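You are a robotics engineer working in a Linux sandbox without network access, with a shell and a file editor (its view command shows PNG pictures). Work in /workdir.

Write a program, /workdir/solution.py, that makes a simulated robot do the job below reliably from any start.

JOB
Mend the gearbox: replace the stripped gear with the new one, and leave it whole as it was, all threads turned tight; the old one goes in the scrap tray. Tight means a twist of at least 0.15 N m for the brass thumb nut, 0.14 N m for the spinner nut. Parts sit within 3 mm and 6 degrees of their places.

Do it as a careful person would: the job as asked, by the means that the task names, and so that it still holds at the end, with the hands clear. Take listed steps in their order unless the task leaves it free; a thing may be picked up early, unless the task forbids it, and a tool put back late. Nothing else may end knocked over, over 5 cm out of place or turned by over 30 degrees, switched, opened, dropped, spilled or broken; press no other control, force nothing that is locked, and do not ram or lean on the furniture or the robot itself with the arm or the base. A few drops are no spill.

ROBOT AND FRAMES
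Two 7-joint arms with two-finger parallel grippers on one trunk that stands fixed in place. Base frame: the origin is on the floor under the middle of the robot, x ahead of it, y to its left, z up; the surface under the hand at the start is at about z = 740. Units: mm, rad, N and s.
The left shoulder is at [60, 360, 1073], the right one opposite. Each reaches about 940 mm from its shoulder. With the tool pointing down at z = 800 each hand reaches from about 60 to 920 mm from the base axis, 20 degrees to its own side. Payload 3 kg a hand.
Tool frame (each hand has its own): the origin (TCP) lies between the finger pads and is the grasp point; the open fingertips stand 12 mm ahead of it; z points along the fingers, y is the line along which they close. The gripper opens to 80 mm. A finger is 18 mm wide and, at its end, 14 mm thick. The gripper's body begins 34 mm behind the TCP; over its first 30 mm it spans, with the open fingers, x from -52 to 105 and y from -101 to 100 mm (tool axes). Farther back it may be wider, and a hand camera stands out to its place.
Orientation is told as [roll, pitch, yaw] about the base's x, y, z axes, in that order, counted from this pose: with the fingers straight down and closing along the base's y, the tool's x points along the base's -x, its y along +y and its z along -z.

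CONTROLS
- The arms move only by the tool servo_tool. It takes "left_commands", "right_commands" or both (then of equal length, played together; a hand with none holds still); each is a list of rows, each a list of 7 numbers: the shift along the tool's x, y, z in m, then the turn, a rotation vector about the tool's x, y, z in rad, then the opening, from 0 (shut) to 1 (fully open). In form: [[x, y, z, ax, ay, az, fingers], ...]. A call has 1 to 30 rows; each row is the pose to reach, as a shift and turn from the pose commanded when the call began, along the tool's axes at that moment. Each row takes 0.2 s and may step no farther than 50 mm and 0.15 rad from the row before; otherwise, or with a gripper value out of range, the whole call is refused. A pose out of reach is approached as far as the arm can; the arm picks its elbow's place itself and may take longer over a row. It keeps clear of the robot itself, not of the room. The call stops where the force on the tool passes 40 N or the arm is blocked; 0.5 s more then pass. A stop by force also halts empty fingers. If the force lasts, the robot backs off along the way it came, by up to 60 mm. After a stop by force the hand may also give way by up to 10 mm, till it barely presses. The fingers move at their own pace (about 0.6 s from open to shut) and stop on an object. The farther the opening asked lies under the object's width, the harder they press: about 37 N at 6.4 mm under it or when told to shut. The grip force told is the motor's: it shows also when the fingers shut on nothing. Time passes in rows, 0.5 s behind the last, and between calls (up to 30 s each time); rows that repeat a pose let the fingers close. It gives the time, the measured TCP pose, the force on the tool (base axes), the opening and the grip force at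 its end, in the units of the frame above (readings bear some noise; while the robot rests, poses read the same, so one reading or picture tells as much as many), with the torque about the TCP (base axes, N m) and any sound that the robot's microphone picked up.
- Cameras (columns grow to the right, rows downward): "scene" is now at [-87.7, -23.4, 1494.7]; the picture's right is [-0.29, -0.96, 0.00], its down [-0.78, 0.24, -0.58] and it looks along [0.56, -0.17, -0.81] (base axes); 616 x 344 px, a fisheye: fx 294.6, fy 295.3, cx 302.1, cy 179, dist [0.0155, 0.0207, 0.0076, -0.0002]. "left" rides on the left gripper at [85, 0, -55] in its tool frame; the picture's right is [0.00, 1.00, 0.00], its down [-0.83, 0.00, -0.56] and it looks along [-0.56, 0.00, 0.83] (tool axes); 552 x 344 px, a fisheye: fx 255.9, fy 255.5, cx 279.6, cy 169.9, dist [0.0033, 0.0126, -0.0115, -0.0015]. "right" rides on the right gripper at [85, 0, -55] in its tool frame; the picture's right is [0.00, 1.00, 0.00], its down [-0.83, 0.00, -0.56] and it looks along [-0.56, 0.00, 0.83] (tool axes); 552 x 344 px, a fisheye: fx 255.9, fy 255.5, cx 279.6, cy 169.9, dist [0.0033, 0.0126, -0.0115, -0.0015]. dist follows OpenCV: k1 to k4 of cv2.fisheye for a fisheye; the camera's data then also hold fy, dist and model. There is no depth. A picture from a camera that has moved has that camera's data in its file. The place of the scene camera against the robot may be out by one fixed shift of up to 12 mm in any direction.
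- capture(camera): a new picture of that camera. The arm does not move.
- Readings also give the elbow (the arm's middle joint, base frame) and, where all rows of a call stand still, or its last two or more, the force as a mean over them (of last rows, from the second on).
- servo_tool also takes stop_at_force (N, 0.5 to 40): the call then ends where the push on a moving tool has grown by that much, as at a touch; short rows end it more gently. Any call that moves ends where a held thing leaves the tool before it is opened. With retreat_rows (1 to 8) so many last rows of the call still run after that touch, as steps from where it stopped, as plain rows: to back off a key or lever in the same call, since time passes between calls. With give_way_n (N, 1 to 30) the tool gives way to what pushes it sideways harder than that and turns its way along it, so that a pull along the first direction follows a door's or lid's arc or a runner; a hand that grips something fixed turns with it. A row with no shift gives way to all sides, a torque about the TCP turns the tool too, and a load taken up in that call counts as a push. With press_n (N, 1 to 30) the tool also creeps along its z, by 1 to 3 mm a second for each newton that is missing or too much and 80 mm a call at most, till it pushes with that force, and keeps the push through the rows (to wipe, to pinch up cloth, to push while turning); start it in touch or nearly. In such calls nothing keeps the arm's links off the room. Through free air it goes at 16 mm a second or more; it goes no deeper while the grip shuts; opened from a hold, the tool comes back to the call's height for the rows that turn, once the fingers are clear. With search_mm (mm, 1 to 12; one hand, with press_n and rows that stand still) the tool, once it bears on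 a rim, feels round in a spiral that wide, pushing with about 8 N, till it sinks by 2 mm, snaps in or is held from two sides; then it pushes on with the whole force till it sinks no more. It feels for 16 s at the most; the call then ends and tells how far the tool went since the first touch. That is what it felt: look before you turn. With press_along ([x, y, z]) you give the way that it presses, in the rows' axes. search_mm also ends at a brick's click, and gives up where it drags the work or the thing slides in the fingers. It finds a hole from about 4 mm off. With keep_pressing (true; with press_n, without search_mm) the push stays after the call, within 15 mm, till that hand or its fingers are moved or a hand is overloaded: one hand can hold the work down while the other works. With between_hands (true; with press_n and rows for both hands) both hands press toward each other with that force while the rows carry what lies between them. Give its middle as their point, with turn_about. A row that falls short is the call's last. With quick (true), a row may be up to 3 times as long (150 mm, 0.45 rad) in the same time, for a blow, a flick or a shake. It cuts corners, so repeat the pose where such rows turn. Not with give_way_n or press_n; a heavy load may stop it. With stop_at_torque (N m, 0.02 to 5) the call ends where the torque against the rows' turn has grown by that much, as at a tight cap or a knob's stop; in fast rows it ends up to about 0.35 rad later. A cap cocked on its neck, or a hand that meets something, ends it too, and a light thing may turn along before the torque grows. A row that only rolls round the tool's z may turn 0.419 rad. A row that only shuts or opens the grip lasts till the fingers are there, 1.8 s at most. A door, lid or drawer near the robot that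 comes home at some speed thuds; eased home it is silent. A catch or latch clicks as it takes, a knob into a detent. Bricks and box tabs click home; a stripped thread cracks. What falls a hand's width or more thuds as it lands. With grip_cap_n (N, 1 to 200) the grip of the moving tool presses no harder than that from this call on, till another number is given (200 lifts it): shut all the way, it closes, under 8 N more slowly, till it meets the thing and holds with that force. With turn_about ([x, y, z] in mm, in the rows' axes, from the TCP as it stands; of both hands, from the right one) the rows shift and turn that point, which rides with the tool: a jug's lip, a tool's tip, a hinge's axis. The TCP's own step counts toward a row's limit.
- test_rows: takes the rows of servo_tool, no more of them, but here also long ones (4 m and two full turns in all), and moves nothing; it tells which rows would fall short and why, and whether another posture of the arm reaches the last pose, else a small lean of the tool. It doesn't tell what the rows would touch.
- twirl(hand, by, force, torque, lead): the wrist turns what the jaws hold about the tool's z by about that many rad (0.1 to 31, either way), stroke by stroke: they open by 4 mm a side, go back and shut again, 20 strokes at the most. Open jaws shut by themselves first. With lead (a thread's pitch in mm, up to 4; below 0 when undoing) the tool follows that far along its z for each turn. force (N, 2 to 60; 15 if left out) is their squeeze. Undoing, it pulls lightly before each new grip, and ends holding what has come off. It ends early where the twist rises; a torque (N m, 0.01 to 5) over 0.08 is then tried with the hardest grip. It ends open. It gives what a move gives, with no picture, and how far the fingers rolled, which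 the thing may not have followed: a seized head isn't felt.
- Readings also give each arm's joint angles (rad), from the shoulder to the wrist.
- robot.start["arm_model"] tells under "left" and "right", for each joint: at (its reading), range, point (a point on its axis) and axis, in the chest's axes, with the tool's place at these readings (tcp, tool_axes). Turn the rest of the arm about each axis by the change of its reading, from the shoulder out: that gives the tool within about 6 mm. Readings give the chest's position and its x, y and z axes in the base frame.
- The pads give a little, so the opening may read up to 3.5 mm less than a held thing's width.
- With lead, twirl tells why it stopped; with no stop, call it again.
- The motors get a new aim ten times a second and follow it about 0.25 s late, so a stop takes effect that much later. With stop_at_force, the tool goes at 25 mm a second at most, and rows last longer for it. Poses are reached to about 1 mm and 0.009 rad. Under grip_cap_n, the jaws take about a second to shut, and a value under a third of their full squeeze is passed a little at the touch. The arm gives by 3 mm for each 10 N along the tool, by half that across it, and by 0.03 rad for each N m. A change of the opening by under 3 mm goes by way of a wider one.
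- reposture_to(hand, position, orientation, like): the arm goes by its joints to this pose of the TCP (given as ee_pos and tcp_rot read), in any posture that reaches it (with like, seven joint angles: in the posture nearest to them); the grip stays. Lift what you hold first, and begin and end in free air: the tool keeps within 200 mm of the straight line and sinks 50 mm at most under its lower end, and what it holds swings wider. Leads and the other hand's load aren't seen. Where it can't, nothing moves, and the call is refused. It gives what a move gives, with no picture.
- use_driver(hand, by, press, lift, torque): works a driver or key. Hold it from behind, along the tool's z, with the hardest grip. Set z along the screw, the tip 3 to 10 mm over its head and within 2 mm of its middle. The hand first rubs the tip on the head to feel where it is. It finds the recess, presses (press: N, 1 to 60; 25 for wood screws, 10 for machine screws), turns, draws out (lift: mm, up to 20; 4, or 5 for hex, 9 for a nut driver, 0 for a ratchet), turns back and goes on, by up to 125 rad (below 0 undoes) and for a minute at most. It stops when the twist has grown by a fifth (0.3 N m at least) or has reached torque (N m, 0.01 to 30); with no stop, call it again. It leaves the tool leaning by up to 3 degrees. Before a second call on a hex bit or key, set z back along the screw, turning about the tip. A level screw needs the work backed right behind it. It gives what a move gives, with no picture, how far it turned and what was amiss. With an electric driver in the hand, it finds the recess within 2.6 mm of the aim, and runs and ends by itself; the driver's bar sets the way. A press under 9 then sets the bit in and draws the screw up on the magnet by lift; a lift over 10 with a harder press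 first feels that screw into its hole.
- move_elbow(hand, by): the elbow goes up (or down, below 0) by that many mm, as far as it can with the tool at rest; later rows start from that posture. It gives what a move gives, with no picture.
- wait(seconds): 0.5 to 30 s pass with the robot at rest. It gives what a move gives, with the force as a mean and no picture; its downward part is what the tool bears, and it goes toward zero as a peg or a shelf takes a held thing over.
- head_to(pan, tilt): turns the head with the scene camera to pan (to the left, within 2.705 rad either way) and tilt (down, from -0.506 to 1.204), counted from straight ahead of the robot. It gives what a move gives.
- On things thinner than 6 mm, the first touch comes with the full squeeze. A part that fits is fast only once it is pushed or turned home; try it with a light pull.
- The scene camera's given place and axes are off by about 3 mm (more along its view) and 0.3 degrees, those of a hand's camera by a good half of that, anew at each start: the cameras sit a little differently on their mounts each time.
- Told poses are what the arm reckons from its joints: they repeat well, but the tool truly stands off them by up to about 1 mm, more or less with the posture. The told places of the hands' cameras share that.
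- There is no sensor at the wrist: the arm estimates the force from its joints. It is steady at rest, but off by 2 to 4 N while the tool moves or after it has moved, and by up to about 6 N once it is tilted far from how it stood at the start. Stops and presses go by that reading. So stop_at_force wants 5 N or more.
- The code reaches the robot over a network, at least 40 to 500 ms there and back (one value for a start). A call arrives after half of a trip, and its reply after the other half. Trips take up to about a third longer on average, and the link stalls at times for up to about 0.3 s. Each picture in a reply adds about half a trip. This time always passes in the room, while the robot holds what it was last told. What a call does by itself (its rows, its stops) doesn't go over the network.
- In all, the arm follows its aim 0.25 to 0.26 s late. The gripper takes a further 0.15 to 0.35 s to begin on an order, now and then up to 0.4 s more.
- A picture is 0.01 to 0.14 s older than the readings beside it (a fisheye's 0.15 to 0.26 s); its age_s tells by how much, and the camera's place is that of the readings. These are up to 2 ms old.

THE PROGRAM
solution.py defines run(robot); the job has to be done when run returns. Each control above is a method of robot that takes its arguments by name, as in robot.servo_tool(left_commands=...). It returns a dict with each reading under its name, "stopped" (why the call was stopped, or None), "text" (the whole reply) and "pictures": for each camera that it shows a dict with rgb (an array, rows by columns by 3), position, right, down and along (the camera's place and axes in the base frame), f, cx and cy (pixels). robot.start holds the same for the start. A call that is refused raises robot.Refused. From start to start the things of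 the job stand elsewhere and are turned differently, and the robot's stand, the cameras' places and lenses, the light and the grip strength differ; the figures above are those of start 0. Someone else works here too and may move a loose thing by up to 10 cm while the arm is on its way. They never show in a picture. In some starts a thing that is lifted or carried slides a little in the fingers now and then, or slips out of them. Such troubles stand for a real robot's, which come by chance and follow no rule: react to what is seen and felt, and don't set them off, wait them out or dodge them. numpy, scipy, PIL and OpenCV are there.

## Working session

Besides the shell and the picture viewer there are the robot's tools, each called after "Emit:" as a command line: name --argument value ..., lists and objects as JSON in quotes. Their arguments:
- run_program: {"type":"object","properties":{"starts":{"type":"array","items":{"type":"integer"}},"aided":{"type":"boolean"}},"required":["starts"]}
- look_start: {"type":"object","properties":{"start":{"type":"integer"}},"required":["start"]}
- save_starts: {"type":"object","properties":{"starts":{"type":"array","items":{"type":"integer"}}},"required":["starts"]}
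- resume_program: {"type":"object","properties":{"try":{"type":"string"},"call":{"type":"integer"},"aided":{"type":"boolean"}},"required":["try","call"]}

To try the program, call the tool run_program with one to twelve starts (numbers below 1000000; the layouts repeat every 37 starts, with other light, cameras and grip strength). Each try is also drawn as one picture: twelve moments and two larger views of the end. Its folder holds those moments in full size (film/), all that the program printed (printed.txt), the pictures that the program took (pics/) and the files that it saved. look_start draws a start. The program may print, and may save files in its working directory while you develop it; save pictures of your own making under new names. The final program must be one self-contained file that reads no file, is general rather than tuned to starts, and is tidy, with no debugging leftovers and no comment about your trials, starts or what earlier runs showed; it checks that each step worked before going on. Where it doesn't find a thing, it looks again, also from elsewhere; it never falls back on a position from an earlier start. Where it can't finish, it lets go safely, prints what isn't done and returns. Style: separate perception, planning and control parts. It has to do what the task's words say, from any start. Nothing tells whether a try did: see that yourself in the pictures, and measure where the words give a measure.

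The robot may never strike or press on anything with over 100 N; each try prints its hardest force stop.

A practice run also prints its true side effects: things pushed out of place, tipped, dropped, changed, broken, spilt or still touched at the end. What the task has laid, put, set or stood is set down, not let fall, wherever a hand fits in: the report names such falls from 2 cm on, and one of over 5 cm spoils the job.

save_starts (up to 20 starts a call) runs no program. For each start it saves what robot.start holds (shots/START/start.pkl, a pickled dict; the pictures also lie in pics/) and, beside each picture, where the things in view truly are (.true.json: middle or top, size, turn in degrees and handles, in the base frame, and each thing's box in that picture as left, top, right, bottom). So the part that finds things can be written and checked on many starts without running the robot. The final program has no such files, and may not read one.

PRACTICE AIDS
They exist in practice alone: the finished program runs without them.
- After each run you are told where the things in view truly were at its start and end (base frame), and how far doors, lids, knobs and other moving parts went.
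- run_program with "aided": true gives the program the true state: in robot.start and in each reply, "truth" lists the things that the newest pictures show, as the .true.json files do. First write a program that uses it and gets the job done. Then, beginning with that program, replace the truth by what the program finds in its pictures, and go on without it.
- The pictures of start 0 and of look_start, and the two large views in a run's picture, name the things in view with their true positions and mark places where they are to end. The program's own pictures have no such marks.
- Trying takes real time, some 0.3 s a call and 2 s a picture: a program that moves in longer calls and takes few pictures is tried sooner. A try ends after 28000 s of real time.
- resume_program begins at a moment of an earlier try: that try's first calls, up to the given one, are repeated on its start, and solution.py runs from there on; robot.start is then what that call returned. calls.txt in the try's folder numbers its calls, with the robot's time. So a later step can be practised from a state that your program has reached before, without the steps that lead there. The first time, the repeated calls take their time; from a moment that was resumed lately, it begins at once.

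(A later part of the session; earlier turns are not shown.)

```bash
cd /workdir; sed -n 290,560p dev/p_job.py; cat dev/p_dbg.py dev/p_inj.py
```

```text
        """Set the nut on its thread and turn it until it withstands a light pull."""
        hand, mouth = self.hand, pose.pos[2] + part.thread
        low, high, lead = self.stroke(part, pose.pos)
        self.bench.carry(hand, replace(pose, yaw=high))
        for nudge in NUDGES[:5]:
            if nudge.any():
                hand.move(Pose(at(pose.pos[:2] + nudge, hand.aim.pos[2]), high))
            hand.feel_down(mouth - 4)
            hand.move(hand.aim.shifted(-PRESS * UP))
            hand.move(replace(hand.aim, yaw=low).shifted(-lead * UP))
            turned = hand.pos[2]
            hand.move(hand.aim.at_height(turned + 3))
            if hand.pos[2] < turned + 1.5:
                return self.mount(part)
        raise Mishap(f"the {part.name} does not take the thread")

    def screw_home(self, part):
        """Turn until the pads slip on the nut, then have the wrist confirm the twist."""
        hand, seat, stalls = self.hand, self.seat_pose(part), 0
        low, high, lead = self.stroke(part, seat.pos)
        for stroke in range(1, int(part.thread / lead) + 10):
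            pose = seat.shifted(max(part.thread - stroke * lead, 0) * UP)
            hand.grip(part, replace(pose, yaw=high))
            start = hand.pos[2]
            # Aimed a little high, the hand sinks only while the thread draws it down.
            hand.move(replace(pose, yaw=low).at_height(start + 0.6))
            stalls = stalls + 1 if hand.pos[2] > start else 0
            if stalls >= 2 or stroke * lead > part.thread + 1:
                hand.grip(part, replace(pose, yaw=(low + high) / 2))
                if hand.twirl(part, part.torque + 0.03):
                    return hand.release(part)
        hand.release(part)
        raise Mishap(f"the {part.name} does not get tight")


class Job:
    """The steps of the repair. Each can be begun anew from wherever its part has got to."""

    def __init__(self, robot):
        self.hands = [Hand(robot, "left"), Hand(robot, "right")]
        self.bench = Bench(self.hands)
        self.worker = self.gearbox = None
        self.steps = ([(f"take off the {part.name}", self.strip, part) for part in STRIP_ORDER]
                      + [("put the stripped gear in the scrap tray", self.scrap, OLD_GEAR)]
                      + [(f"fit the {part.name}", self.fit, part) for part in BUILD_ORDER]
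                      + [("see that the stripped gear is still in the tray", self.keep_scrapped, OLD_GEAR)])

    def mend(self):
        bench = self.bench
        bench.survey()
        self.hands.sort(key=lambda hand: distance(hand.arm.shoulder, bench.things[STAND].pos))
        self.worker = bench.use(self.hands[0].arm)
        if BOARD in bench.things:
            bench.locate(self.worker, BOARD)
        bench.measure_gearbox(self.worker)
        self.gearbox = Gearbox(self.worker, bench)
        while self.steps:
            self.persist(*self.steps[0][1:])
            self.steps.pop(0)

    def persist(self, step, part):
        """Run the step until it has worked."""
        for _ in range(ATTEMPTS):
            try:
                for hand in self.hands:
                    if hand.load:
                        self.put_away(hand)
                return step(part)
            except Mishap as mishap:
                print(f"{mishap}; trying again")
                self.note_mishap(part, mishap)
        raise Trouble(f"the {part.name} gave trouble {ATTEMPTS} times")

    def note_mishap(self, part, mishap):
        """A part that slipped near the gearbox is felt for on its seat before it is looked for."""
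        if isinstance(mishap, Slipped):
            self.bench.note(mishap.thing)
            if distance(mishap.thing.pos, self.gearbox.seat(part).pos) < PORCH + 30:
                self.gearbox.mounted.add(part)
        elif isinstance(mishap, Missed) and part in self.bench.doubtful:
            self.gearbox.mounted.discard(part)
        self.bench.doubtful.add(part)

    def strip(self, part):
        try:
            self.take(part, [Hold(self.worker.arm)])
        except Lost as trouble:
            print(f"{trouble}; leaving it until the gearbox is bare")
        else:
            self.put_away(self.worker)

    def fit(self, part):
        if part in self.gearbox.mounted:
            self.strip(part)
        self.take(part, [Hold(self.worker.arm, centred=part.round)])
        self.gearbox.attach(part)

    def scrap(self, part):
        bench = self.bench
        tray, terrain = bench.locate(self.nearest_hand(TRAY), TRAY), bench.terrain(without=part)
        wanted = [hold for hold in self.holds() if not hold.backwards and plan_tray_place(hold, part, tray, terrain)]
        if not wanted:
            raise Lost("neither hand reaches into the scrap tray")
        hold = self.take(part, wanted)
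        if not self.lay_on(TRAY, hold, plan_tray_place):
            raise Mishap("the scrap tray has been moved out of this hand's reach")
        if not self.is_scrapped(part):
            raise Mishap("the stripped gear stands outside the scrap tray")

    def keep_scrapped(self, part):
        if part in self.bench.doubtful or not self.is_scrapped(part):
            self.scrap(part)

    def is_scrapped(self, part):
        hand = self.nearest_hand(part)
        gear = self.bench.locate(hand, part)
        return in_tray(gear, self.bench.locate(hand, TRAY))

    def holds(self):
        return [Hold(hand.arm, pitch, backwards=backwards)
                for pitch, backwards, hand in product(TILTS, (False, True), self.hands)]

    def nearest_hand(self, kind):
        """The hand to look for the thing with: the working one, unless the thing is beyond it."""
        place, arm = self.bench.things[kind].pos, self.worker.arm
        if distance(place, arm.shoulder) > ARM_LENGTH + 100:
            arm = min((hand.arm for hand in self.hands), key=lambda arm: distance(place, arm.shoulder))
        return self.bench.use(arm)

    def take(self, part, wanted):
        """Get the part, upright, into one of the wanted holds, if need be by way of places on the mat."""
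        bench, mounted = self.bench, self.gearbox.mounted
        for _ in range(ATTEMPTS):
            if part in mounted:
                thing, hold = self.gearbox.seat(part), Hold(self.worker.arm, centred=part.round)
            else:
                thing, hold = self.get_at(part, wanted)
            hand, upright = bench.use(hold.arm), hold.righting(thing.kind.lean)
            served = None if thing.kind.astray else next((other for other in wanted if hold.serves_as(other)), None)
            place = None if served else bench.free_place(hand, part, [upright, hold, wanted[0]], thing.pos)
            if part in mounted:
                self.gearbox.detach(part)
            elif not self.pick_up(hand, hold, thing):
                continue
            if served:
                return served
            self.set_down(hand, upright, place)
        raise Lost(f"the {part.name} cannot be got into the hand that needs it")

    def get_at(self, part, wanted):
        """The part as it lies and a hold for it. Where there is none, it is slid into the open first."""
        bench = self.bench
        for _ in range(3):
            thing, terrain = bench.locate(self.nearest_hand(part), part), bench.terrain(without=part)
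            holds = self.holds() if thing.kind.astray else wanted + self.holds()
            for option in (thing, replace(thing, kind=thing.kind.as_lump()))[:1 + bool(thing.kind.lean)]:
                hold = plan_hold(holds, option, terrain)
                if hold:
                    return option, hold
            arm, poses, result = plan_drag(self.holds(), thing, bench.things[STAND], bench.table, terrain)
            bench.use(arm).drag(poses)
            bench.note(result)
            bench.doubtful.add(part)
        raise Lost(f"the {part.name} cannot be slid into the open")

    def pick_up(self, hand, hold, thing):
        """Grip the thing; tells whether it was still there at a last close look."""
        kind, terrain = thing.kind, self.bench.terrain(without=thing.kind.part)
        pose, opening = plan_grip(hold, thing, terrain), kind.width + FINGER_ROOM
        if not hold.pitch and not kind.astray:
            closer = pose.shifted(at((20 - kind.offset) * heading(pose.yaw), 100))
            hand.travel(plan_look(hand.arm, closer, terrain), FULL_OPENING)
            if not self.bench.spot(hand.look(), kind, 130) or distance(self.bench.things[kind].pos, thing.pos) > 8:
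                return False
            thing = self.bench.things[kind]
            pose = plan_grip(hold, thing, terrain) or pose
        above = pose.at_height(max(pose.pos[2], thing.pos[2] + kind.height + FINGERTIP) + 22)
        if hand.aim.pitch == pose.pitch and abs(hand.aim.yaw - pose.yaw) < 0.2 and distance(hand.pos, pose.pos) < 30:
            hand.fly([hand.aim.over(pose.pos)], opening)
            hand.fly([above], step=30)
        else:
            hand.travel(above, opening)
        if hand.feel_down(pose.pos[2], slow_from=pose.pos[2] + 3):
            if hand.pos[2] > pose.pos[2] + 3:
                raise Missed(f"something is in the way of the {kind.name}")
            hand.move(hand.aim.shifted(0.8 * UP))
        hand.grip(kind)
        if hold.centred:
            hand.grip(kind, hand.aim.turned(hold.sweep))
        self.bench.take_up(hand, thing)
        return True

    def hover(self, hand, hold, thing):
        """Carry what the hand holds to above where it is to stand as this thing."""
        pose = plan_grip(hold, thing, self.bench.terrain())
        if pose is None:
            raise Mishap(f"the hand has no room to set the {thing.kind.name} down")
        self.bench.carry(hand, pose)

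    def lower(self, hand, thing):
        """Lower what the hand holds until it rests, and let go."""
        kind = hand.load.kind
        rest = max(thing.pos[2] + hand.load.hang(hand.aim), self.bench.terrain().lowest(hand.aim, kind.width))
        if not hand.feel_down(rest - 20, slow_from=rest + 12) or hand.pos[2] > rest + 20:
            raise Mishap(f"the {kind.name} does not come to rest as it should")
        self.bench.note(replace(thing, yaw=hand.load.yaw(hand.aim)))
        hand.release(kind)

    def set_down(self, hand, hold, thing):
        self.hover(hand, hold, thing)
        self.lower(hand, thing)

    def lay_on(self, support, hold, plan_place):
        """Set the load down at its planned place on the support; tells whether there was one."""
        bench, hand = self.bench, self.bench.use(hold.arm)
        for located in (False, True):
            thing = plan_place(hold, hand.load.kind, bench.things[support], bench.terrain())
            if thing is None:
                return False
            self.hover(hand, hold, thing)
            if located or bench.is_in_place(hand, support):
                break
            bench.locate(hand, support)
        self.lower(hand, thing)
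        return True

    def put_away(self, hand):
        """Lay what the hand holds on the parts board, or else on the mat."""
        load = hand.load
        hold = Hold(hand.arm, hand.aim.pitch, backwards=abs(wrap(load.thing.yaw - load.pose.yaw)) > QUARTER)
        if not (load.kind in BOARD_SLOTS and BOARD in self.bench.things and self.lay_on(BOARD, hold, plan_slot)):
            self.set_down(hand, hold, self.bench.free_place(hand, load.kind.part, [hold], hand.pos))

    def withdraw(self):
        """Set down whatever is still held and take the hands away."""
        for hand in self.hands:
            try:
                if hand.load:
                    self.put_away(hand)
            except Trouble as trouble:
                print(trouble)
                if hand.load and hand.feel_down(TABLE):
                    hand.release(hand.load.kind)
            if not hand.load and hand.opening == 0:
                hand.play([(hand.aim, min(hand.width + FINGER_ROOM, FULL_OPENING))])
            hand.travel(hand.arm.rest())


def run(robot):
    job = Job(robot)
    for stage in (job.mend, job.withdraw):
        try:
            stage()
        except (Trouble, robot.Refused) as trouble:
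            print(f"Stopped: {trouble}.")
    if job.steps:
        print("Not done: " + "; ".join(name for name, _, _ in job.steps) + ".")
    else:
        print("The gearbox is mended and the stripped gear is in the scrap tray.")


import json as _json
np.set_printoptions(precision=2, suppress=True, linewidth=220)
_log = open('log.txt', 'w'); _meta = open('meta.jsonl', 'w'); _last = {}
def LOG(*a):
    _log.write('%7.1f ' % _last.get('time', 0) + ' '.join(map(str, a)) + '\n'); _log.flush()
def TRUTH(name):
    return [t for t in _last.get('truth', []) if name in t['name'] and 'centre' in t]
class Spy:
    def __init__(s, r):
        s._r = r; s.start = r.start; s.Refused = r.Refused; _last.update(r.start); s.n = 0
    def __getattr__(s, name):
        f = getattr(s._r, name)
        def call(**k):
            import sys
            o = f(**k); s.n += 1
            fr = sys._getframe(1); names = []
            while fr and len(names) < 12:
                names.append(fr.f_code.co_name); fr = fr.f_back
            names = [n for n in names if n not in ('play', 'servo', 'try_move', 'move', 'follow', 'fly', 'sink', '_servo', 'g', 'run', '_run', 'persist', 'mend')]
            if 'time' in o: _last.update({a: b for a, b in o.items() if a != 'truth'})
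            if 'truth' in o: _last['truth'] = o['truth']
            h = k.get('hand') or k.get('camera') or ('right' if 'right_commands' in k else 'left')
            if name == 'capture':
                _meta.write(_json.dumps({'n': s.n, 'camera': h, 'by': names, **{a: b for a, b in _last.items() if a.endswith(('ee_pos', 'tcp_rot', 'width')) or a in ('truth', 'time')}}) + '\n'); _meta.flush()
                LOG('#%d' % s.n, 'capture', h, '<'.join(names[:4])); return o
            if name in ('test_rows', 'head_to'):
                LOG('#%d' % s.n, name, o.get('text', '')[:200].replace('\n', '|')); return o
            p = np.array(o[h + '_ee_pos']); near = ''
            if o[h + '_gripper_force'] > 3:
                for t in o.get('truth', []):
                    if 'centre' in t and np.linalg.norm(np.array(t['centre']) - p) < 45 and 'board' not in t['name'] and 'tray' not in t['name']:
                        near += ' {%s %s y%.0f t%s}' % (t['name'].replace('slow flyer ', '').replace('brass thumb ', '')[:8], np.round(np.array(t['centre']) - p, 1), t['yaw'], t['tilt'])
            ex = {a: b for a, b in o.items() if not a.startswith(('left', 'right', 'chest', 'head', 'text', 'truth', 'pictures', 'time')) and b}
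            if 'stopped' in ex: ex['stopped'] = ex['stopped'][:90]
            LOG('#%d' % s.n, '<'.join(names[:3]), h[0], p, o[h + '_tcp_rot'], 'F', o[h + '_wrist_force'], 'Tz', o[h + '_ft_torque'][2], 'w', o[h + '_gripper_width'], 'g%.0f' % o[h + '_gripper_force'],
                'j3 %.1f j7 %.1f' % (o[h + '_joint angles'][2], o[h + '_joint angles'][6]), near, ex or '')
            return o
        return call
_run = run
def run(robot):
    try:
        _run(Spy(robot))
    except Exception:
        import traceback; LOG(traceback.format_exc()); print(traceback.format_exc()[-600:])


# ---- practice harness: log decisions, and (with P_SLIP > 0) let parts go in mid-carry
import sys as _sys
P_SLIP = float('@P@'); MAXROW = float('@R@'); ONLY = '@O@'
_rng = np.random.default_rng(); _inj = {'left': None, 'count': {}}
_KEY = {'first': 'thumb', 'second': 'thumb', 'spinner': 'spinner', 'new': 'new gear', 'stripped': 'stripped', 'guard': 'guard', 'propeller': 'slow flyer'}
def TR(part, near):
    T = TRUTH(_KEY[part.name.split()[0]])
    t = min(T, key=lambda t: distance(t['centre'], near), default=None)
    return t and (t['centre'], 'yaw', t['yaw'], 'tilt', t['tilt'])
def _wrap(cls, name, after):
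    f = getattr(cls, name)
    def g(self, *a, **k):
        r = f(self, *a, **k); after(self, r, *a); return r
    setattr(cls, name, g)
def _ex(self, r, hand, guess, terrain):
    t = self.things[guess.kind]
    LOG('EXAMINE', guess.kind.name, guess.pos, r, *((t.pos, 'yaw %.0f lean %.0f' % (np.degrees(t.yaw), np.degrees(t.kind.lean))) if r else ()), 'TRUE', TR(guess.kind, guess.pos))
_wrap(Bench, 'examine', _ex)
_wrap(Job, 'get_at', lambda s, r, part, w: LOG('GETAT', part.name, r[0].pos, 'lean %.0f' % np.degrees(r[0].kind.lean), 'lump' * (r[0].kind.slack > 4), 'side', r[1].arm.side, 'pitch %.0f' % np.degrees(r[1].pitch), 'back' * r[1].backwards))
_wrap(Hand, 'drag', lambda s, r, poses: LOG('DRAG', poses[0], poses[-1].pos))
_wrap(Job, 'note_mishap', lambda s, r, part, m: LOG('MISHAP', m))
def _up(self, r, hand, thing):
    n = _inj['count'].get(thing.kind.part, 0)
    ok = not thing.kind.astray and n < 3 and (ONLY == 'all' or any(w in thing.kind.name for w in ONLY.split(',')))
    _inj['left'] = _rng.uniform(0, MAXROW) if ok and _rng.random() < P_SLIP else None
_wrap(Bench, 'take_up', _up)
def _servo(self, steps, **options):
    fr = _sys._getframe(1); names = []
    while fr: names.append(fr.f_code.co_name); fr = fr.f_back
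    if self.load and _inj['left'] is not None and 'start_thread' not in names[:4] and self.opening == 0:
        w = 1.0 if 'carry' in names else 0.5
        k = int(_inj['left'] / w)
        if k < len(steps) and steps[k][0].pos[2] - self.load.hang(steps[k][0]) > TABLE + 12:
            _inj['left'] = None; part = self.load.kind.part; _inj['count'][part] = _inj['count'].get(part, 0) + 1
            wide = min(self.load.kind.width + 5, 80)
            rest = (steps[k:] + steps[-1:] * 5)[:5]
            LOG('INJECT', part.name, steps[k][0].pos, [n for n in names if n in ('detach', 'carry', 'lower', 'slide_on', 'start_thread')])
            load, self.load = self.load, None
            _servo0(self, (steps[:k] + [(p, wide + 1e-3 * i) for i, (p, _) in enumerate(rest)])[-29:], **options)
            _servo0(self, [(self.aim, 0.0)] * 2)
            self.load = load; self.stopped = 'the held thing left the tool'; self.adopt_reading(); self.check_load()
            return
        _inj['left'] = max(0, _inj['left'] - w * len(steps))
    _servo0(self, steps, **options)
_servo0 = Hand.servo; Hand.servo = _servo
if P_SLIP: ATTEMPTS = 14
```

```bash
cd /workdir; ls runs | tr '\n' ' '; echo; cat dev/ev.sh; cat dev/short.py; cat dev/tp.py; for d in runs/01[3-8]_*; do grep -H "left the tool" $d/log.txt 2>/dev/null | cut -c1-210 | head -3; done
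```

```text
004_start0 005_start0 006_start0 007_start0 008_start0 008_start12 008_start2 009_start0 010_start0 011_start0 012_start0 013_start0 013_start1 013_start13 013_start17 013_start3 013_start5 014_start0 014_start12 014_start5 014_start8 015_start1 015_start10 015_start12 015_start13 015_start17 015_start2 015_start23 015_start26 015_start40 015_start41 015_start43 015_start8 016_start4 017_start12 018_start12 018_start13 018_start17 018_start2 018_start23 018_start24 018_start26 018_start40 018_start41 018_start43 018_start5 018_start8 019_start0 019_start1 019_start10 019_start11 019_start14 019_start15 019_start16 019_start3 019_start4 019_start6 019_start7 019_start9 
#!/bin/sh
# ev.sh run t0 t1
python3 /workdir/dev/short.py /workdir/runs/$1/log.txt ${2:-0} ${3:-99999} 'INJECT|EXAMINE|GETAT|DRAG' | sed -E 's/np\.float64//g; s/array//g; s/thumb nut/nut/; s/\.0,/,/g; s/\.0\]/]/g; s/.yaw., /y/; s/, .tilt., / t/; s/(\.[0-9])[0-9]+/\1/g' | cut -c1-150
import sys,re
# short.py log from to : compact view of a log
f=sys.argv[1]; a=float(sys.argv[2]); b=float(sys.argv[3]); pat=sys.argv[4] if len(sys.argv)>4 else ''
for l in open(f):
    try: t=float(l.split()[0])
    except Exception: print(l.rstrip()[:200]); continue
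    if a<=t<=b and re.search(pat,l):
        l=re.sub(r' +',' ',l.strip()); l=re.sub(r'\[(-?0\.\d+), (-?0\.\d+), (-?\d\.\d+)\] F',r'y\3 F',l); l=re.sub(r' Tz \S+','',l); l=re.sub(r'j3 \S+ j7 \S+','',l); l=re.sub(r"\{'stopped': 'stopped in row \d+ \(\w+ hand\): (.{0,30}).*",r'STOP \1',l)
        l=re.sub(r'(\.\d\d)\d+',r'\1',l); l=l.replace('<<module>','').replace('<mend','')
        print(l[:200])
import sys,json,glob,pickle,time; sys.path.insert(0,'/workdir/dev')
exec(''.join(open(f'/workdir/dev/p_{n}.py').read() for n in ('head','perc','plan','ctrl','job')))
from truth import *
np.set_printoptions(precision=2,suppress=True,linewidth=200)
def pic(f):
    f=f.replace('.png',''); d=json.load(open(f+'.json')); d={k:(np.array(v) if isinstance(v,list) else v) for k,v in d.items()}; d['rgb']=cv2.imread(f+'.png')[...,::-1].copy(); return d
def hiding(p,w,extra=()):
    A=np.array([p['right'],p['down'],p['along']]); R=A.T@CAMERA_AXES; tcp=p['position']-R@CAMERA_PLACE
    return [tcp+box(*b)@R.T for b in finger_boxes(w)]+list(extra)
PAL=np.array([[90,110,60],[200,60,0],[220,220,220],[80,150,200],[0,220,255],[0,0,220]],np.uint8)
def show(v,things=()):
    a=v.picture['rgb'][...,::-1].copy(); b=PAL[v.colours]; b[~v.seen]//=3
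    for t in things:
        for p in t.pieces:
            h=cv2.convexHull(v.pixels(p).astype(np.float32)); cv2.polylines(a,[np.round(h*16).astype(np.int32)],True,(0,255,0),1,cv2.LINE_AA,4)
    return np.hstack([a,b])
def run_pics(d):
    M=[json.loads(l) for l in open(d+'/meta.jsonl')]
    F=[f for f in sorted(glob.glob(d+'/pics/*.png'),key=lambda f:int(f.split('/')[-1].split('_')[0])) if '/000' not in f and 'scene' not in f]
    M=[m for m in M if m['camera']!='scene']
    return list(zip(F[len(F)-len(M):],M))
runs/015_start13/log.txt:  696.6 #305 fly<rise<travel l [677.7 305.6 794.4] [-0.002, 0.005, -2.356] F [-0.1, -0.4, 2.1] Tz -0.02 w 0.0 g32 j3 0.5 j7 -1.9  {nut [  0.3   1.4 -38.4] y-26 t0} {'stopped': 'stopped 
runs/015_start23/log.txt:  253.7 #91 fly<travel<put_away l [696.5 480.  928.3] [0.0, -0.002, 0.456] F [-0.8, 0.8, -1.1] Tz 0.19 w 0.0 g29 j3 -0.2 j7 0.2  {'stopped': 'stopped in row 9 (left hand): the held thin
runs/015_start40/log.txt:  394.6 #165 feel_down<set_down<take l [615.  75. 816.] [0.0, 0.001, -0.473] F [-0.7, -0.7, 3.6] Tz 0.03 w 0.0 g30 j3 -0.1 j7 -0.1  {'stopped': 'stopped in row 4 (left hand): the held t
runs/015_start40/log.txt:  423.6 #184 fly<rise<travel r [615.4  72.7 806.4] [0.0, -0.004, 0.667] F [0.4, 1.4, 1.0] Tz -0.12 w 0.0 g30 j3 0.2 j7 0.1  {stripped [ -1.4   2.3 -43.4] y-85 t0} {'stopped': 'stopped i
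runs/018_start13/log.txt:  222.7 #80 carry<hover<lay_on l [663.6 102.4 803.5] [-0.001, 0.002, 0.658] F [-1.8, -0.5, 0.3] Tz 0.09 w 0.0 g32 j3 -0.1 j7 1.0  {'stopped': 'stopped in row 13 (left hand): the held th
runs/018_start13/log.txt:  855.9 #383 carry<slide_on<attach l [752.  266.6 802.2] [0.0, 0.0, -1.582] F [0.0, -0.7, 2.1] Tz 0.02 w 0.0 g28 j3 0.5 j7 -1.2  {'stopped': 'stopped in row 7 (left hand): the held thin
runs/018_start23/log.txt:  556.6 #214 carry<slide_on<attach l [713.9 199.2 851.8] [-0.002, -0.007, -0.215] F [0.7, 0.3, 0.1] Tz -0.03 w 0.0 g26 j3 0.3 j7 0.2  {'stopped': 'stopped in row 18 (left hand): the hel
runs/018_start23/log.txt:  623.0 #249 carry<slide_on<attach l [662.1 199.3 827.5] [-0.004, -0.007, -1.412] F [0.4, 0.0, 0.2] Tz 0.06 w 0.0 g26 j3 0.4 j7 -0.9  {'stopped': 'stopped in row 7 (left hand): the held
runs/018_start26/log.txt:  504.9 #186 carry<slide_on<attach l [664.1 150.3 826.7] [0.004, -0.007, -2.108] F [0.3, 0.9, 0.0] Tz 0.04 w 0.0 g29 j3 0.6 j7 -1.4  {'stopped': 'stopped in row 12 (left hand): the held
runs/018_start26/log.txt:  664.2 #264 carry<start_thread<attach l [662.7 150.4 806. ] [-0.002, 0.002, -2.03] F [-1.4, -1.1, 0.4] Tz -0.07 w 0.0 g29 j3 0.5 j7 -1.3  {'stopped': 'stopped in row 16 (left hand): th
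runs/018_start41/log.txt:  911.6 #350 carry<slide_on<attach l [749.7 199.2 895.3] [0.0, 0.002, -1.573] F [-2.6, 0.9, 0.3] Tz 0.01 w 0.0 g28 j3 0.3 j7 -1.2  {'stopped': 'stopped in row 20 (left hand): the held t
runs/018_start43/log.txt:  417.8 #142 carry<hover<lay_on l [620.9 136.6 826.8] [0.002, 0.007, -0.55] F [-0.5, -0.9, 3.0] Tz 0.1 w 0.0 g25 j3 0.2 j7 -0.1  {'stopped': 'stopped in row 12 (left hand): the held thi
runs/018_start5/log.txt:  327.0 #116 carry<hover<lay_on l [619.9 219.1 801.9] [0.0, 0.002, -0.792] F [-1.4, 0.5, -0.8] Tz -0.06 w 0.0 g30 j3 0.2 j7 -0.4  {'stopped': 'stopped in row 21 (left hand): the held thi
runs/018_start5/log.txt:  483.4 #199 carry<hover<lay_on l [650.7  87.9 861.5] [0.004, -0.005, -1.571] F [-0.6, 0.6, -0.6] Tz 0.01 w 0.0 g21 j3 -0.1 j7 -1.2  {'stopped': 'stopped in row 8 (left hand): the held t
```

```bash
cd /workdir; for s in 0 1 3 4 6 7 9 10 11 14 15 16; do echo "== $s"; tail -n 4 runs/019_start$s/printed.txt | cut -c1-170; done; tail -n 12 runs/019_start9/log.txt | cut -c1-260
```

```text
== 0
the spinner nut slipped out of the fingers; trying again
something is in the way of the spinner nut; trying again
Stopped: the left hand was stopped: it fell short.
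Not done: take off the spinner nut; take off the propeller; take off the first thumb nut; take off the second thumb nut; take off the guard; put the stripped gear in the 
== 1
the guard slipped out of the fingers; trying again
the fingers did not close on the guard; trying again
Stopped: the guard is nowhere to be seen.
Not done: fit the guard; fit the first thumb nut; fit the second thumb nut; fit the propeller; fit the spinner nut; see that the stripped gear is still in the tray.
== 3
the fingers did not close on the first thumb nut; trying again
the first thumb nut slipped out of the fingers; trying again
Stopped: the left hand was stopped: it fell short.
Not done: take off the first thumb nut; take off the second thumb nut; take off the guard; put the stripped gear in the scrap tray; fit the new gear; fit the guard; fit t
== 4
the propeller slipped out of the fingers; trying again
the fingers did not close on the propeller; trying again
Stopped: the propeller cannot be got into the hand that needs it.
Not done: fit the propeller; fit the spinner nut; see that the stripped gear is still in the tray.
== 6
the guard slipped out of the fingers; trying again
the new gear slipped out of the fingers; trying again
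Stopped: row 1 steps farther than a row can; nothing moved.
Not done: fit the first thumb nut; fit the second thumb nut; fit the propeller; fit the spinner nut; see that the stripped gear is still in the tray.
== 7
the guard slipped out of the fingers; trying again
the first thumb nut slipped out of the fingers; trying again
Stopped: the first thumb nut cannot be got into the hand that needs it.
Not done: fit the first thumb nut; fit the second thumb nut; fit the propeller; fit the spinner nut; see that the stripped gear is still in the tray.
== 9
the spinner nut slipped out of the fingers; trying again
the spinner nut slipped out of the fingers; trying again
Stopped: the left hand was stopped: it fell short.
Not done: take off the spinner nut; take off the propeller; take off the first thumb nut; take off the second thumb nut; take off the guard; put the stripped gear in the 
== 10
    _wrap(Job, 'get_at', lambda s, r, part, w: LOG('GETAT', part.name, r[0].pos, 'lean %.0f' % np.degrees(r[0].kind.lean), 'lump' * (r[0].kind.slack > 4), 'side', r[1].ar
                                                                                                                           ~~~~~~~^~~~~~~~~~~~~~~~~~~~~~~
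TypeError: can't multiply sequence by non-int of type 'numpy.bool'

== 11
the stripped gear slipped out of the fingers; trying again
the stripped gear slipped out of the fingers; trying again
Stopped: neither hand can get at the guard.
Not done: fit the guard; fit the first thumb nut; fit the second thumb nut; fit the propeller; fit the spinner nut; see that the stripped gear is still in the tray.
== 14
the guard slipped out of the fingers; trying again
Stopped: the parts board is nowhere to be seen.
the parts board is nowhere to be seen
Not done: fit the guard; fit the first thumb nut; fit the second thumb nut; fit the propeller; fit the spinner nut; see that the stripped gear is still in the tray.
== 15
the first thumb nut slipped out of the fingers; trying again
the fingers did not close on the first thumb nut; trying again
the spinner nut slipped out of the fingers; trying again
The gearbox is mended and the stripped gear is in the scrap tray.
== 16
the propeller slipped out of the fingers; trying again
the fingers did not close on the propeller; trying again
Stopped: the propeller cannot be slid into the open.
Not done: fit the propeller; fit the spinner nut; see that the stripped gear is still in the tray.
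  268.2 #118 carry<hover<lay_on l [627.1 363.6 803.8] [-0.002, -0.002, 0.002] F [0.4, 1.5, -1.5] Tz -0.14 w 26.0 g41 j3 -0.0 j7 -0.0  {spinner  [2.9 0.4 0.2] y31 t0} 
  268.2 #119 capture left look<is_in_place<lay_on<put_away
  268.2 INJECT spinner nut [626.58 363.24 785.53] ['lower']
  271.3 #120 feel_down<lower<lay_on l [626.2 363.6 775.8] [-0.003, -0.002, 0.011] F [0.9, 0.6, -0.3] Tz -0.11 w 31.9 g0 j3 -0.0 j7 -0.0  
  272.7 #121 feel_down<lower<lay_on l [627.7 363.7 782.4] [-0.002, -0.009, 0.01] F [-3.4, 1.5, 11.7] Tz -0.09 w 17.1 g41 j3 -0.0 j7 -0.0  {spinner  [  2.3   0.3 -17.4] y31 t0} 
  274.4 #122 check_load<feel_down<lower l [627.8 363.7 782.4] [-0.002, -0.009, 0.01] F [-2.9, 1.3, 11.9] Tz -0.06 w 16.7 g41 j3 -0.0 j7 -0.0  {spinner  [  2.2   0.3 -17.4] y31 t0} 
  275.6 #123 feel_down<lower<lay_on l [629.9 363.6 793. ] [-0.002, -0.012, 0.011] F [-1.3, 1.7, 15.8] Tz -0.01 w 0.0 g31 j3 -0.0 j7 -0.0  {spinner  [  1.1   0.4 -28. ] y29 t0} {'stopped': 'stopped in row 3 (left hand): the force on the tool changed by as much 
  277.9 #124 release<check_load<feel_down l [630.4 363.6 793.3] [-0.002, -0.012, 0.011] F [0.9, -1.3, -1.0] Tz -0.12 w 41.2 g0 j3 -0.0 j7 -0.0  
  277.9 MISHAP the spinner nut slipped out of the fingers
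  279.6 #125 travel<locate<get_at l [627.1 363.5 916.8] [-0.003, -0.003, 0.01] F [-0.5, 1.7, -1.0] Tz -0.14 w 41.2 g0 j3 -0.0 j7 -0.0  
  280.4 #126 travel<withdraw<<module> l [626.3 363.5 928.3] [-0.003, -0.003, 0.01] F [-1.1, 0.7, -2.0] Tz -0.09 w 41.2 g0 j3 -0.0 j7 -0.0  
  282.7 #127 travel<withdraw<<module> l [ 470.7  479.9 1128.4] [0.0, 0.002, -0.005] F [-0.3, 0.9, -2.1] Tz -0.05 w 41.2 g0 j3 -0.1 j7 -0.2  
```

```bash
cd /workdir; python3 dev/short.py runs/019_start16/log.txt 0 99999 'drag|DRAG' | cut -c1-190 | head -40; cat dev/caps.py; cat dev/triples.py
```

```text
918.1 #428 travel<drag<get_at l [745.7 213.3 928.8] y3.06 F [1.4, -1.5, -4.5] w 80.1 g0 
923.8 #429 travel<drag<get_at l [659.9 232.6 927.7] y0.00 F [1.5, -1.7, -3.5] w 5.0 g0 
925.7 #430 travel<drag<get_at l [658.9 232.1 785.5] y-0.00 F [0.6, -1.9, -1.2] w 5.0 g0 
928.6 #431 feel_down<drag<get_at l [660.1 232.1 766.8] y-0.00 F [-0.2, 0.2, -0.9] w 5.0 g0  STOP the force on the tool changed 
929.5 #432 feel_down<drag<get_at l [660.3 232. 766.7] y-0.00 F [-1.2, 0.0, 2.5] w 5.0 g0 
930.4 #433 feel_down<drag<get_at l [659.9 232. 766.8] y-0.00 F [-0.4, -0.2, -1.4] w 5.0 g0 
933.5 #434 drag<get_at<take l [582. 154.4 765.4] y-0.00 F [1.1, 1.0, -3.6] w 5.0 g0 
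934.4 #435 drag<get_at<take l [581.5 154.5 775.6] y-0.00 F [0.4, 1.0, -4.2] w 5.0 g0 
934.4 DRAG Pose(pos=array([659.71, 232.13, 760. ]), yaw=-4.44e-16, pitch=np.float64(0.0)) [581.93 154.35 760. ]
960.8 #450 travel<drag<get_at l [704. 207.6 927.8] y3.03 F [1.0, -0.6, -2.4] w 80.1 g0 
966.6 #451 travel<drag<get_at l [642.8 210.1 928.2] y0.00 F [0.7, -2.4, -2.5] w 3.6 g0 
968.5 #452 travel<drag<get_at l [642.6 209.8 784.7] y0.0 F [0.3, -0.1, 1.0] w 3.6 g0 
972.0 #453 feel_down<drag<get_at l [643. 210.5 760. ] y0.0 F [0.5, 0.1, 0.2] w 3.6 g0  STOP the force on the tool changed 
972.9 #454 feel_down<drag<get_at l [642.6 210.6 759.9] y0.0 F [1.5, -0.5, 2.9] w 3.6 g0 
973.9 #455 feel_down<drag<get_at l [642.5 210.6 759.9] y0.0 F [1.0, -0.7, -0.8] w 3.6 g0 
977.0 #456 drag<get_at<take l [573. 210.3 760. ] y0.0 F [2.5, 1.0, 1.7] w 3.6 g0 
977.9 #457 drag<get_at<take l [572.4 210.2 768. ] y0.0 F [-0.4, 0.6, -4.2] w 3.6 g0 
977.9 DRAG Pose(pos=array([642.72, 210.18, 760. ]), yaw=0.0, pitch=np.float64(0.0)) [572.72 210.18 760. ]
1743.2 #807 travel<drag<get_at l [736.1 86.2 927.8] y2.88 F [2.7, 0.7, -2.9] w 80.1 g0 
1749.7 #808 travel<drag<get_at l [670.7 99.2 928.1] y0.00 F [-0.5, -0.3, -2.2] w 3.1 g0 
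1750.8 #809 travel<drag<get_at l [670.7 98.9 928. ] y0.0 F [0.1, -0.1, -2.2] w 3.1 g0 
1752.7 #810 travel<drag<get_at l [669.8 99.7 788.1] y0.0 F [1.0, 0.5, -2.3] w 3.1 g0 
1756.3 #811 feel_down<drag<get_at l [671. 98.5 763.5] y0.0 F [0.8, -0.4, -3.4] w 3.1 g0  STOP the force on the tool changed 
1757.2 #812 feel_down<drag<get_at l [670.2 99. 763.4] y0.0 F [0.4, -0.8, -0.7] w 3.1 g0 
1758.1 #813 feel_down<drag<get_at l [670.1 99. 763.6] y0.0 F [0.5, -0.3, -3.3] w 3.1 g0 
1761.2 #814 drag<get_at<take l [600. 99.7 761.5] y0.0 F [2.7, 0.3, -1.9] w 3.1 g0 
1762.1 #815 drag<get_at<take l [599.6 99.9 772. ] y-0.00 F [2.6, -0.3, -3.1] w 3.1 g0 
1762.1 DRAG Pose(pos=array([670.13, 99.13, 763.38]), yaw=4.44e-16, pitch=np.float64(-0.17)) [600.13 99.13 763.38]
1795.6 #831 travel<drag<get_at l [723.9 85.3 927.7] y2.88 F [2.6, -0.1, -3.5] w 79.5 g0 
1802.3 #832 travel<drag<get_at l [662.7 98.8 928.3] y0.0 F [0.7, -0.5, -3.1] w 3.1 g0 
1803.4 #833 travel<drag<get_at l [662.7 99. 928.4] y-0.00 F [0.6, -0.1, -3.4] w 3.1 g0 
1805.3 #834 travel<drag<get_at l [663. 98.8 789.3] y-0.00 F [1.2, -0.3, -2.5] w 3.1 g0 
1808.9 #835 feel_down<drag<get_at l [663.2 98.9 763.6] y-0.00 F [2.1, -0.5, -2.6] w 3.1 g0  STOP the force on the tool changed 
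1809.8 #836 feel_down<drag<get_at l [662.8 98.9 763.4] y-0.00 F [2.7, 0.3, 0.1] w 3.1 g0 
1810.7 #837 feel_down<drag<get_at l [663.1 98.9 763.5] y-0.00 F [1.9, 0.2, -1.6] w 3.1 g0 
1813.8 #838 drag<get_at<take l [592.7 99.2 761.4] y-0.00 F [1.6, -0.5, -0.4] w 3.1 g0 
1814.7 #839 drag<get_at<take l [592.3 99.6 771.3] y-0.00 F [-0.3, 0.2, -1.7] w 3.1 g0 
1814.7 DRAG Pose(pos=array([662.63, 98.7 , 763.38]), yaw=0.0, pitch=np.float64(-0.17)) [592.63 98.7 763.38]
1846.4 #855 travel<drag<get_at l [713. 83.1 928.2] y2.86 F [1.1, -0.8, -2.5] w 79.5 g0 
1852.3 #856 travel<drag<get_at l [654.3 97.9 928.5] y0.00 F [0.9, -0.6, -4.3] w 4.5 g0 
import sys,json,glob,subprocess
# caps.py run t0 t1 cols scale : montage of the pictures taken between two times
d=sys.argv[1]; a,b=map(float,sys.argv[2:4])
F=[f for f in sorted(glob.glob(d+'/pics/*.png'),key=lambda f:int(f.split('/')[-1].split('_')[0])) if '/000' not in f]; M=[json.loads(l) for l in open(d+'/meta.jsonl')]
S=[(f,m) for f,m in zip(F,M) if a<=m['time']<=b]
for f,m in S: print(f.split('/')[-1],m['time'],[(t['name'][-9:],t['centre'],t.get('tilt')) for t in m.get('truth',[]) if 'centre' in t and len(sys.argv)>6 and sys.argv[6] in t['name']])
subprocess.run(['python3','/workdir/dev/mont.py','/workdir/v/a.png',sys.argv[4],sys.argv[5]]+[f for f,m in S])
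from tp import *
NAMES={'nut':'thumb nut','spinner':'spinner','new':'new gear','old':'stripped','guard':'guard','prop':'slow flyer'}
def triples(d):
    P=run_pics(d); cams={}; out=[]; cur=[]
    for f,m in P:
        if m['camera'] not in cams: cams[m['camera']]=Camera(pic(f),m[m['camera']+'_gripper_width'])
        if 'examine' in m['by']:
            cur.append((f,m))
            if len(cur)==3: out.append(cur); cur=[]
    res=[]
    for tr in out:
        # aim point: closest approach of the three cameras to the table
        m=tr[0][1]; h=m['camera']
        pts=[]
        for f,m in tr:
            pos=np.array(m[h+'_ee_pos']); yaw=m[h+'_tcp_rot'][2]; pts.append((pos,yaw))
        res.append((tr,cams[h],pts))
    return res
def views(tr,cam):
    return [cam.view(pic(f),hiding(pic(f),m[m['camera']+'_gripper_width'])) for f,m in tr]
if __name__=='__main__':
    for d in sys.argv[1:]:
        for i,(tr,cam,pts) in enumerate(triples(d)):
            c=np.mean([p for p,_ in pts],axis=0)
            T=[t for t in tr[1][1].get('truth',[]) if 'centre' in t and distance(t['centre'],c)<70]
            print(d,i,tr[0][1]['time'],c.round(),[(t['name'][-9:],t['centre'],t['yaw'],t['tilt']) for t in T])
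```

```bash
cd /workdir; sh dev/ev.sh 019_start10 | tail -n 32
```

```text
949.4 EXAMINE spinner nut [528.9 573.8 747. ] False TRUE ([684, 249, 756], y70 t0)
973.9 EXAMINE spinner nut [ 533.1 -160.7 747. ] False TRUE ([684, 249, 756], y70 t0)
999.8 EXAMINE spinner nut [685.2 255.0 747. ] False TRUE ([684, 249, 756], y70 t0)
1024.8 EXAMINE spinner nut [711.3 281.5 830. ] False TRUE ([684, 249, 756], y70 t0)
1053.9 EXAMINE spinner nut [530.8 524.0 747. ] False TRUE ([684, 249, 756], y70 t0)
1077.0 EXAMINE spinner nut [708.4 287.3 811. ] False TRUE ([684, 249, 756], y70 t0)
1104.9 EXAMINE spinner nut [670.0 247. 747. ] True [692.8 248.8 740. ] yaw 197 lean 90 TRUE ([684, 249, 756], y70 t0)
  File "solution.py", line 1645, in run
    _run(Spy(robot))
    ~~~~^^^^^^^^^^^^
  File "solution.py", line 1595, in run
    stage()
    ~~~~~^^
  File "solution.py", line 1400, in mend
    self.persist(*self.steps[0][1:])
    ~~~~~~~~~~~~^^^^^^^^^^^^^^^^^^^^
  File "solution.py", line 1410, in persist
    return step(part)
  File "solution.py", line 1428, in strip
    self.take(part, [Hold(self.worker.arm)])
    ~~~~~~~~~^^^^^^^^^^^^^^^^^^^^^^^^^^^^^^^
  File "solution.py", line 1479, in take
    thing, hold = self.get_at(part, wanted)
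                  ~~~~~~~~~~~^^^^^^^^^^^^^^
  File "solution.py", line 1662, in g
    r = f(self, *a, **k); after(self, r, *a); return r
                          ~~~~~^^^^^^^^^^^^^
  File "solution.py", line 1668, in <lambda>
    _wrap(Job, 'get_at', lambda s, r, part, w: LOG('GETAT', part.name, r[0].pos, 'lean %.0f' % np.degrees(r[0].kind.lean), 'lump' * (r[0].kind.slack >
                                                                                                                           ~~~~~~~^~~~~~~~~~~~~~~~~~~~
TypeError: can't multiply sequence by non-int of type 'numpy.bool'
```

```bash
cd /workdir; cat /tmp/t11.py; cat dev/mont.py; sh dev/ev.sh 019_start7 | tail -n 14; sh dev/ev.sh 019_start4 | tail -n 12
```

```text
import sys; sys.path.insert(0,'/workdir/dev')
from triples import *
rows=[]
for d,i in [(13,0),(13,4),(13,5),(13,6),(26,9),(26,1)]:
    tr,cam,pts=triples(f'/workdir/runs/018_start{d}')[i]
    c=np.mean([p for p,_ in pts],axis=0)
    t=min([t for t in tr[1][1]['truth'] if 'thumb' in t['name']],key=lambda t:distance(t['centre'],c))
    V=views(tr,cam)
    lk,th=recognise(V,Thing(NUTS[0],at(c,TABLE)),[])
    print(d,i,t['centre'],t['tilt'],t['foot_top_z'],'->',round(lk,2),np.degrees(th.kind.lean),th.pos,np.degrees(th.yaw))
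    row=[]
    for v in V:
        u=v.pixels(np.array(t['centre'],float)).round().astype(int); S=5;R=24
        a=v.picture['rgb'][...,::-1]; b=PAL[v.colours]
        for im in (a,b):
            im=cv2.copyMakeBorder(np.ascontiguousarray(im),50,50,50,50,cv2.BORDER_CONSTANT)
            cr=cv2.resize(im[u[1]-R+50:u[1]+R+50,u[0]-R+50:u[0]+R+50],None,fx=S,fy=S,interpolation=cv2.INTER_CUBIC if im is not b else cv2.INTER_NEAREST)
            if len(row)%2:
                for p in th.pieces:
                    h=cv2.convexHull(((v.pixels(p)-u+R+0.5)*S).astype(np.float32)); cv2.polylines(cr,[np.round(h).astype(np.int32)],True,(0,255,0),1,cv2.LINE_AA)
            row.append(cr)
    rows.append(np.hstack(row))
cv2.imwrite('/workdir/v/a.png',np.vstack(rows))
import cv2,numpy as np,sys
def mont(fs,cols,out,s=1,crop=None):
    ims=[cv2.imread(f) for f in fs]
    if crop: ims=[i[crop[1]:crop[3],crop[0]:crop[2]] for i in ims]
    ims=[cv2.resize(i,None,fx=s,fy=s,interpolation=cv2.INTER_CUBIC) for i in ims]
    h=max(i.shape[0] for i in ims);w=max(i.shape[1] for i in ims)
    ims=[cv2.copyMakeBorder(i,0,h-i.shape[0],0,w-i.shape[1],0) for i in ims]
    for i,f in zip(ims,fs): cv2.putText(i,f.split('/')[-1][:-4],(4,14),0,0.5,(0,255,255),1)
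    while len(ims)%cols: ims.append(ims[0]*0)
    cv2.imwrite(out,np.vstack([np.hstack(ims[i:i+cols]) for i in range(0,len(ims),cols)]))
if __name__=='__main__':
    a=sys.argv[1:]
    crop=None
    if a[0].startswith('c='): crop=list(map(int,a[0][2:].split(','))); a=a[1:]
    mont(a[3:],int(a[1]),a[0],float(a[2]),crop)
968.5 GETAT first nut [624.0 434.6 749. ] lean 0 side 1 pitch 0
986.9 GETAT first nut [613.7 433.9 772. ] lean 0 side 1 pitch 0
1000.8 GETAT first nut [613.8 432.7 772. ] lean 0 side 1 pitch 0
1013.6 GETAT first nut [614.9 432.9 772. ] lean 0 side 1 pitch 0
1025.0 GETAT first nut [614.3 432.3 772. ] lean 0 side 1 pitch 0
1036.2 GETAT first nut [614.0 432.1 772. ] lean 0 side 1 pitch 0
1047.6 GETAT first nut [613.8 432.7 772. ] lean 0 side 1 pitch 0
1058.9 GETAT first nut [614.2 432.3 772. ] lean 0 side 1 pitch 0
1070.4 GETAT first nut [613.7 432.6 772. ] lean 0 side 1 pitch 0
1081.8 GETAT first nut [613.9 433.2 772. ] lean 0 side 1 pitch 0
1093.1 GETAT first nut [613.9 432.3 772. ] lean 0 side 1 pitch 0
1104.3 GETAT first nut [614.3 432.5 772. ] lean 0 side 1 pitch 0
1115.6 GETAT first nut [613.9 432.6 772. ] lean 0 side 1 pitch 0
1127.1 GETAT first nut [613.8 432.4 772. ] lean 0 side 1 pitch 0
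1532.2 EXAMINE propeller [555.6 210.1 747. ] True [555.6 207.6 740. ] yaw -89 lean 0 TRUE ([556, 207, 745], y-90 t0)
1532.2 GETAT propeller [555.6 207.6 740. ] lean 0 side 1 pitch 0
1566.3 EXAMINE propeller [555.7 210.2 747. ] True [555.7 207.7 740. ] yaw -89 lean 0 TRUE ([556, 207, 745], y-90 t0)
1566.3 GETAT propeller [555.7 207.7 740. ] lean 0 side 1 pitch 0
1600.7 EXAMINE propeller [555.9 210.2 747. ] True [555.9 207.7 740. ] yaw -89 lean 0 TRUE ([556, 207, 745], y-90 t0)
1600.7 GETAT propeller [555.9 207.7 740. ] lean 0 side 1 pitch 0
1634.8 EXAMINE propeller [555.5 209.8 747. ] True [555.5 207.3 740. ] yaw -89 lean 0 TRUE ([556, 207, 745], y-90 t0)
1634.8 GETAT propeller [555.5 207.3 740. ] lean 0 side 1 pitch 0
1668.6 EXAMINE propeller [555.6 210.3 747. ] True [555.6 207.8 740. ] yaw -89 lean 0 TRUE ([556, 207, 745], y-90 t0)
1668.6 GETAT propeller [555.6 207.8 740. ] lean 0 side 1 pitch 0
1702.5 EXAMINE propeller [555.7 209.8 747. ] True [555.7 207.3 740. ] yaw -89 lean 0 TRUE ([556, 207, 745], y-90 t0)
1702.5 GETAT propeller [555.7 207.3 740. ] lean 0 side 1 pitch 0
```

```bash
cd /workdir; python3 dev/caps.py runs/019_start10 975 1000 3 1 spinner; cp v/a.png v/b.png; python3 dev/caps.py runs/019_start4 1533 1550 2 1 flyer; sh dev/ev.sh 019_start10 | head -n 40 | cut -c1-130
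```

```text
518_left.png 986.6 [('inner nut', [684.0, 249.0, 756.0], 0)]
523_left.png 993.1 [('inner nut', [684.0, 249.0, 756.0], 0)]
527_left.png 999.8 [('inner nut', [684.0, 249.0, 756.0], 0)]
772_left.png 1539.3 [('propeller', [556.0, 207.0, 745.0], 0)]
775_left.png 1542.9 [('propeller', [556.0, 207.0, 745.0], 0)]
98.6 INJECT spinner nut [694.9 249.5 897. ] ['carry']
142.0 EXAMINE spinner nut [679.4 248. 747. ] False TRUE ([684, 249, 756], y70 t0)
167.4 EXAMINE spinner nut [699.8 281.1 747. ] False TRUE ([684, 249, 756], y70 t0)
192.6 EXAMINE spinner nut [699.8 218.8 747. ] False TRUE ([684, 249, 756], y70 t0)
217.8 EXAMINE spinner nut [707.9 210.7 811. ] False TRUE ([684, 249, 756], y70 t0)
245.0 EXAMINE spinner nut [577.8 191.1 747. ] False TRUE ([684, 249, 756], y70 t0)
272.5 EXAMINE spinner nut [707.4 224.3 747. ] False TRUE ([684, 249, 756], y70 t0)
298.1 EXAMINE spinner nut [680.9 251.5 747. ] False TRUE ([684, 249, 756], y70 t0)
323.0 EXAMINE spinner nut [708.3 286.5 747. ] False TRUE ([684, 249, 756], y70 t0)
346.8 EXAMINE spinner nut [782.4 204.1 854. ] False TRUE ([684, 249, 756], y70 t0)
370.9 EXAMINE spinner nut [714.3 228.8 830. ] False TRUE ([684, 249, 756], y70 t0)
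396.5 EXAMINE spinner nut [715.2 306.7 811. ] False TRUE ([684, 249, 756], y70 t0)
421.6 EXAMINE spinner nut [643.8 218.4 747. ] False TRUE ([684, 249, 756], y70 t0)
449.0 EXAMINE spinner nut [727.8 203.0 830. ] False TRUE ([684, 249, 756], y70 t0)
476.9 EXAMINE spinner nut [920.5 72.1 747. ] False TRUE ([684, 249, 756], y70 t0)
506.8 EXAMINE spinner nut [697.7 230.5 811. ] False TRUE ([684, 249, 756], y70 t0)
533.2 EXAMINE spinner nut [909.6 360.7 747. ] False TRUE ([684, 249, 756], y70 t0)
565.4 EXAMINE spinner nut [907.2 306.2 747. ] False TRUE ([684, 249, 756], y70 t0)
596.6 EXAMINE spinner nut [907.9 448.0 747. ] False TRUE ([684, 249, 756], y70 t0)
633.5 EXAMINE spinner nut [541.8 573.0 747. ] False TRUE ([684, 249, 756], y70 t0)
660.9 EXAMINE spinner nut [518.5 649.3 747. ] False TRUE ([684, 249, 756], y70 t0)
687.6 EXAMINE spinner nut [519.3 649.4 747. ] False TRUE ([684, 249, 756], y70 t0)
713.1 EXAMINE spinner nut [539.5 409.8 747. ] False TRUE ([684, 249, 756], y70 t0)
736.6 EXAMINE spinner nut [765.6 194.3 811. ] False TRUE ([684, 249, 756], y70 t0)
761.1 EXAMINE spinner nut [770.2 196.9 830. ] False TRUE ([684, 249, 756], y70 t0)
786.9 EXAMINE spinner nut [769.3 195.2 854. ] False TRUE ([684, 249, 756], y70 t0)
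814.4 EXAMINE spinner nut [896.1 453.6 747. ] False TRUE ([684, 249, 756], y70 t0)
842.1 EXAMINE spinner nut [897.2 361.7 747. ] False TRUE ([684, 249, 756], y70 t0)
867.8 EXAMINE spinner nut [897.2 361.7 747. ] False TRUE ([684, 249, 756], y70 t0)
893.3 EXAMINE spinner nut [897.2 361.7 747. ] False TRUE ([684, 249, 756], y70 t0)
916.9 EXAMINE spinner nut [712.0 220.7 811. ] False TRUE ([684, 249, 756], y70 t0)
949.4 EXAMINE spinner nut [528.9 573.8 747. ] False TRUE ([684, 249, 756], y70 t0)
973.9 EXAMINE spinner nut [ 533.1 -160.7 747. ] False TRUE ([684, 249, 756], y70 t0)
999.8 EXAMINE spinner nut [685.2 255.0 747. ] False TRUE ([684, 249, 756], y70 t0)
1024.8 EXAMINE spinner nut [711.3 281.5 830. ] False TRUE ([684, 249, 756], y70 t0)
1053.9 EXAMINE spinner nut [530.8 524.0 747. ] False TRUE ([684, 249, 756], y70 t0)
1077.0 EXAMINE spinner nut [708.4 287.3 811. ] False TRUE ([684, 249, 756], y70 t0)
1104.9 EXAMINE spinner nut [670.0 247. 747. ] True [692.8 248.8 740. ] yaw 197 lean 90 TRUE ([684, 249, 756], y70 t0)
  File "solution.py", line 1645, in run
    _run(Spy(robot))
```

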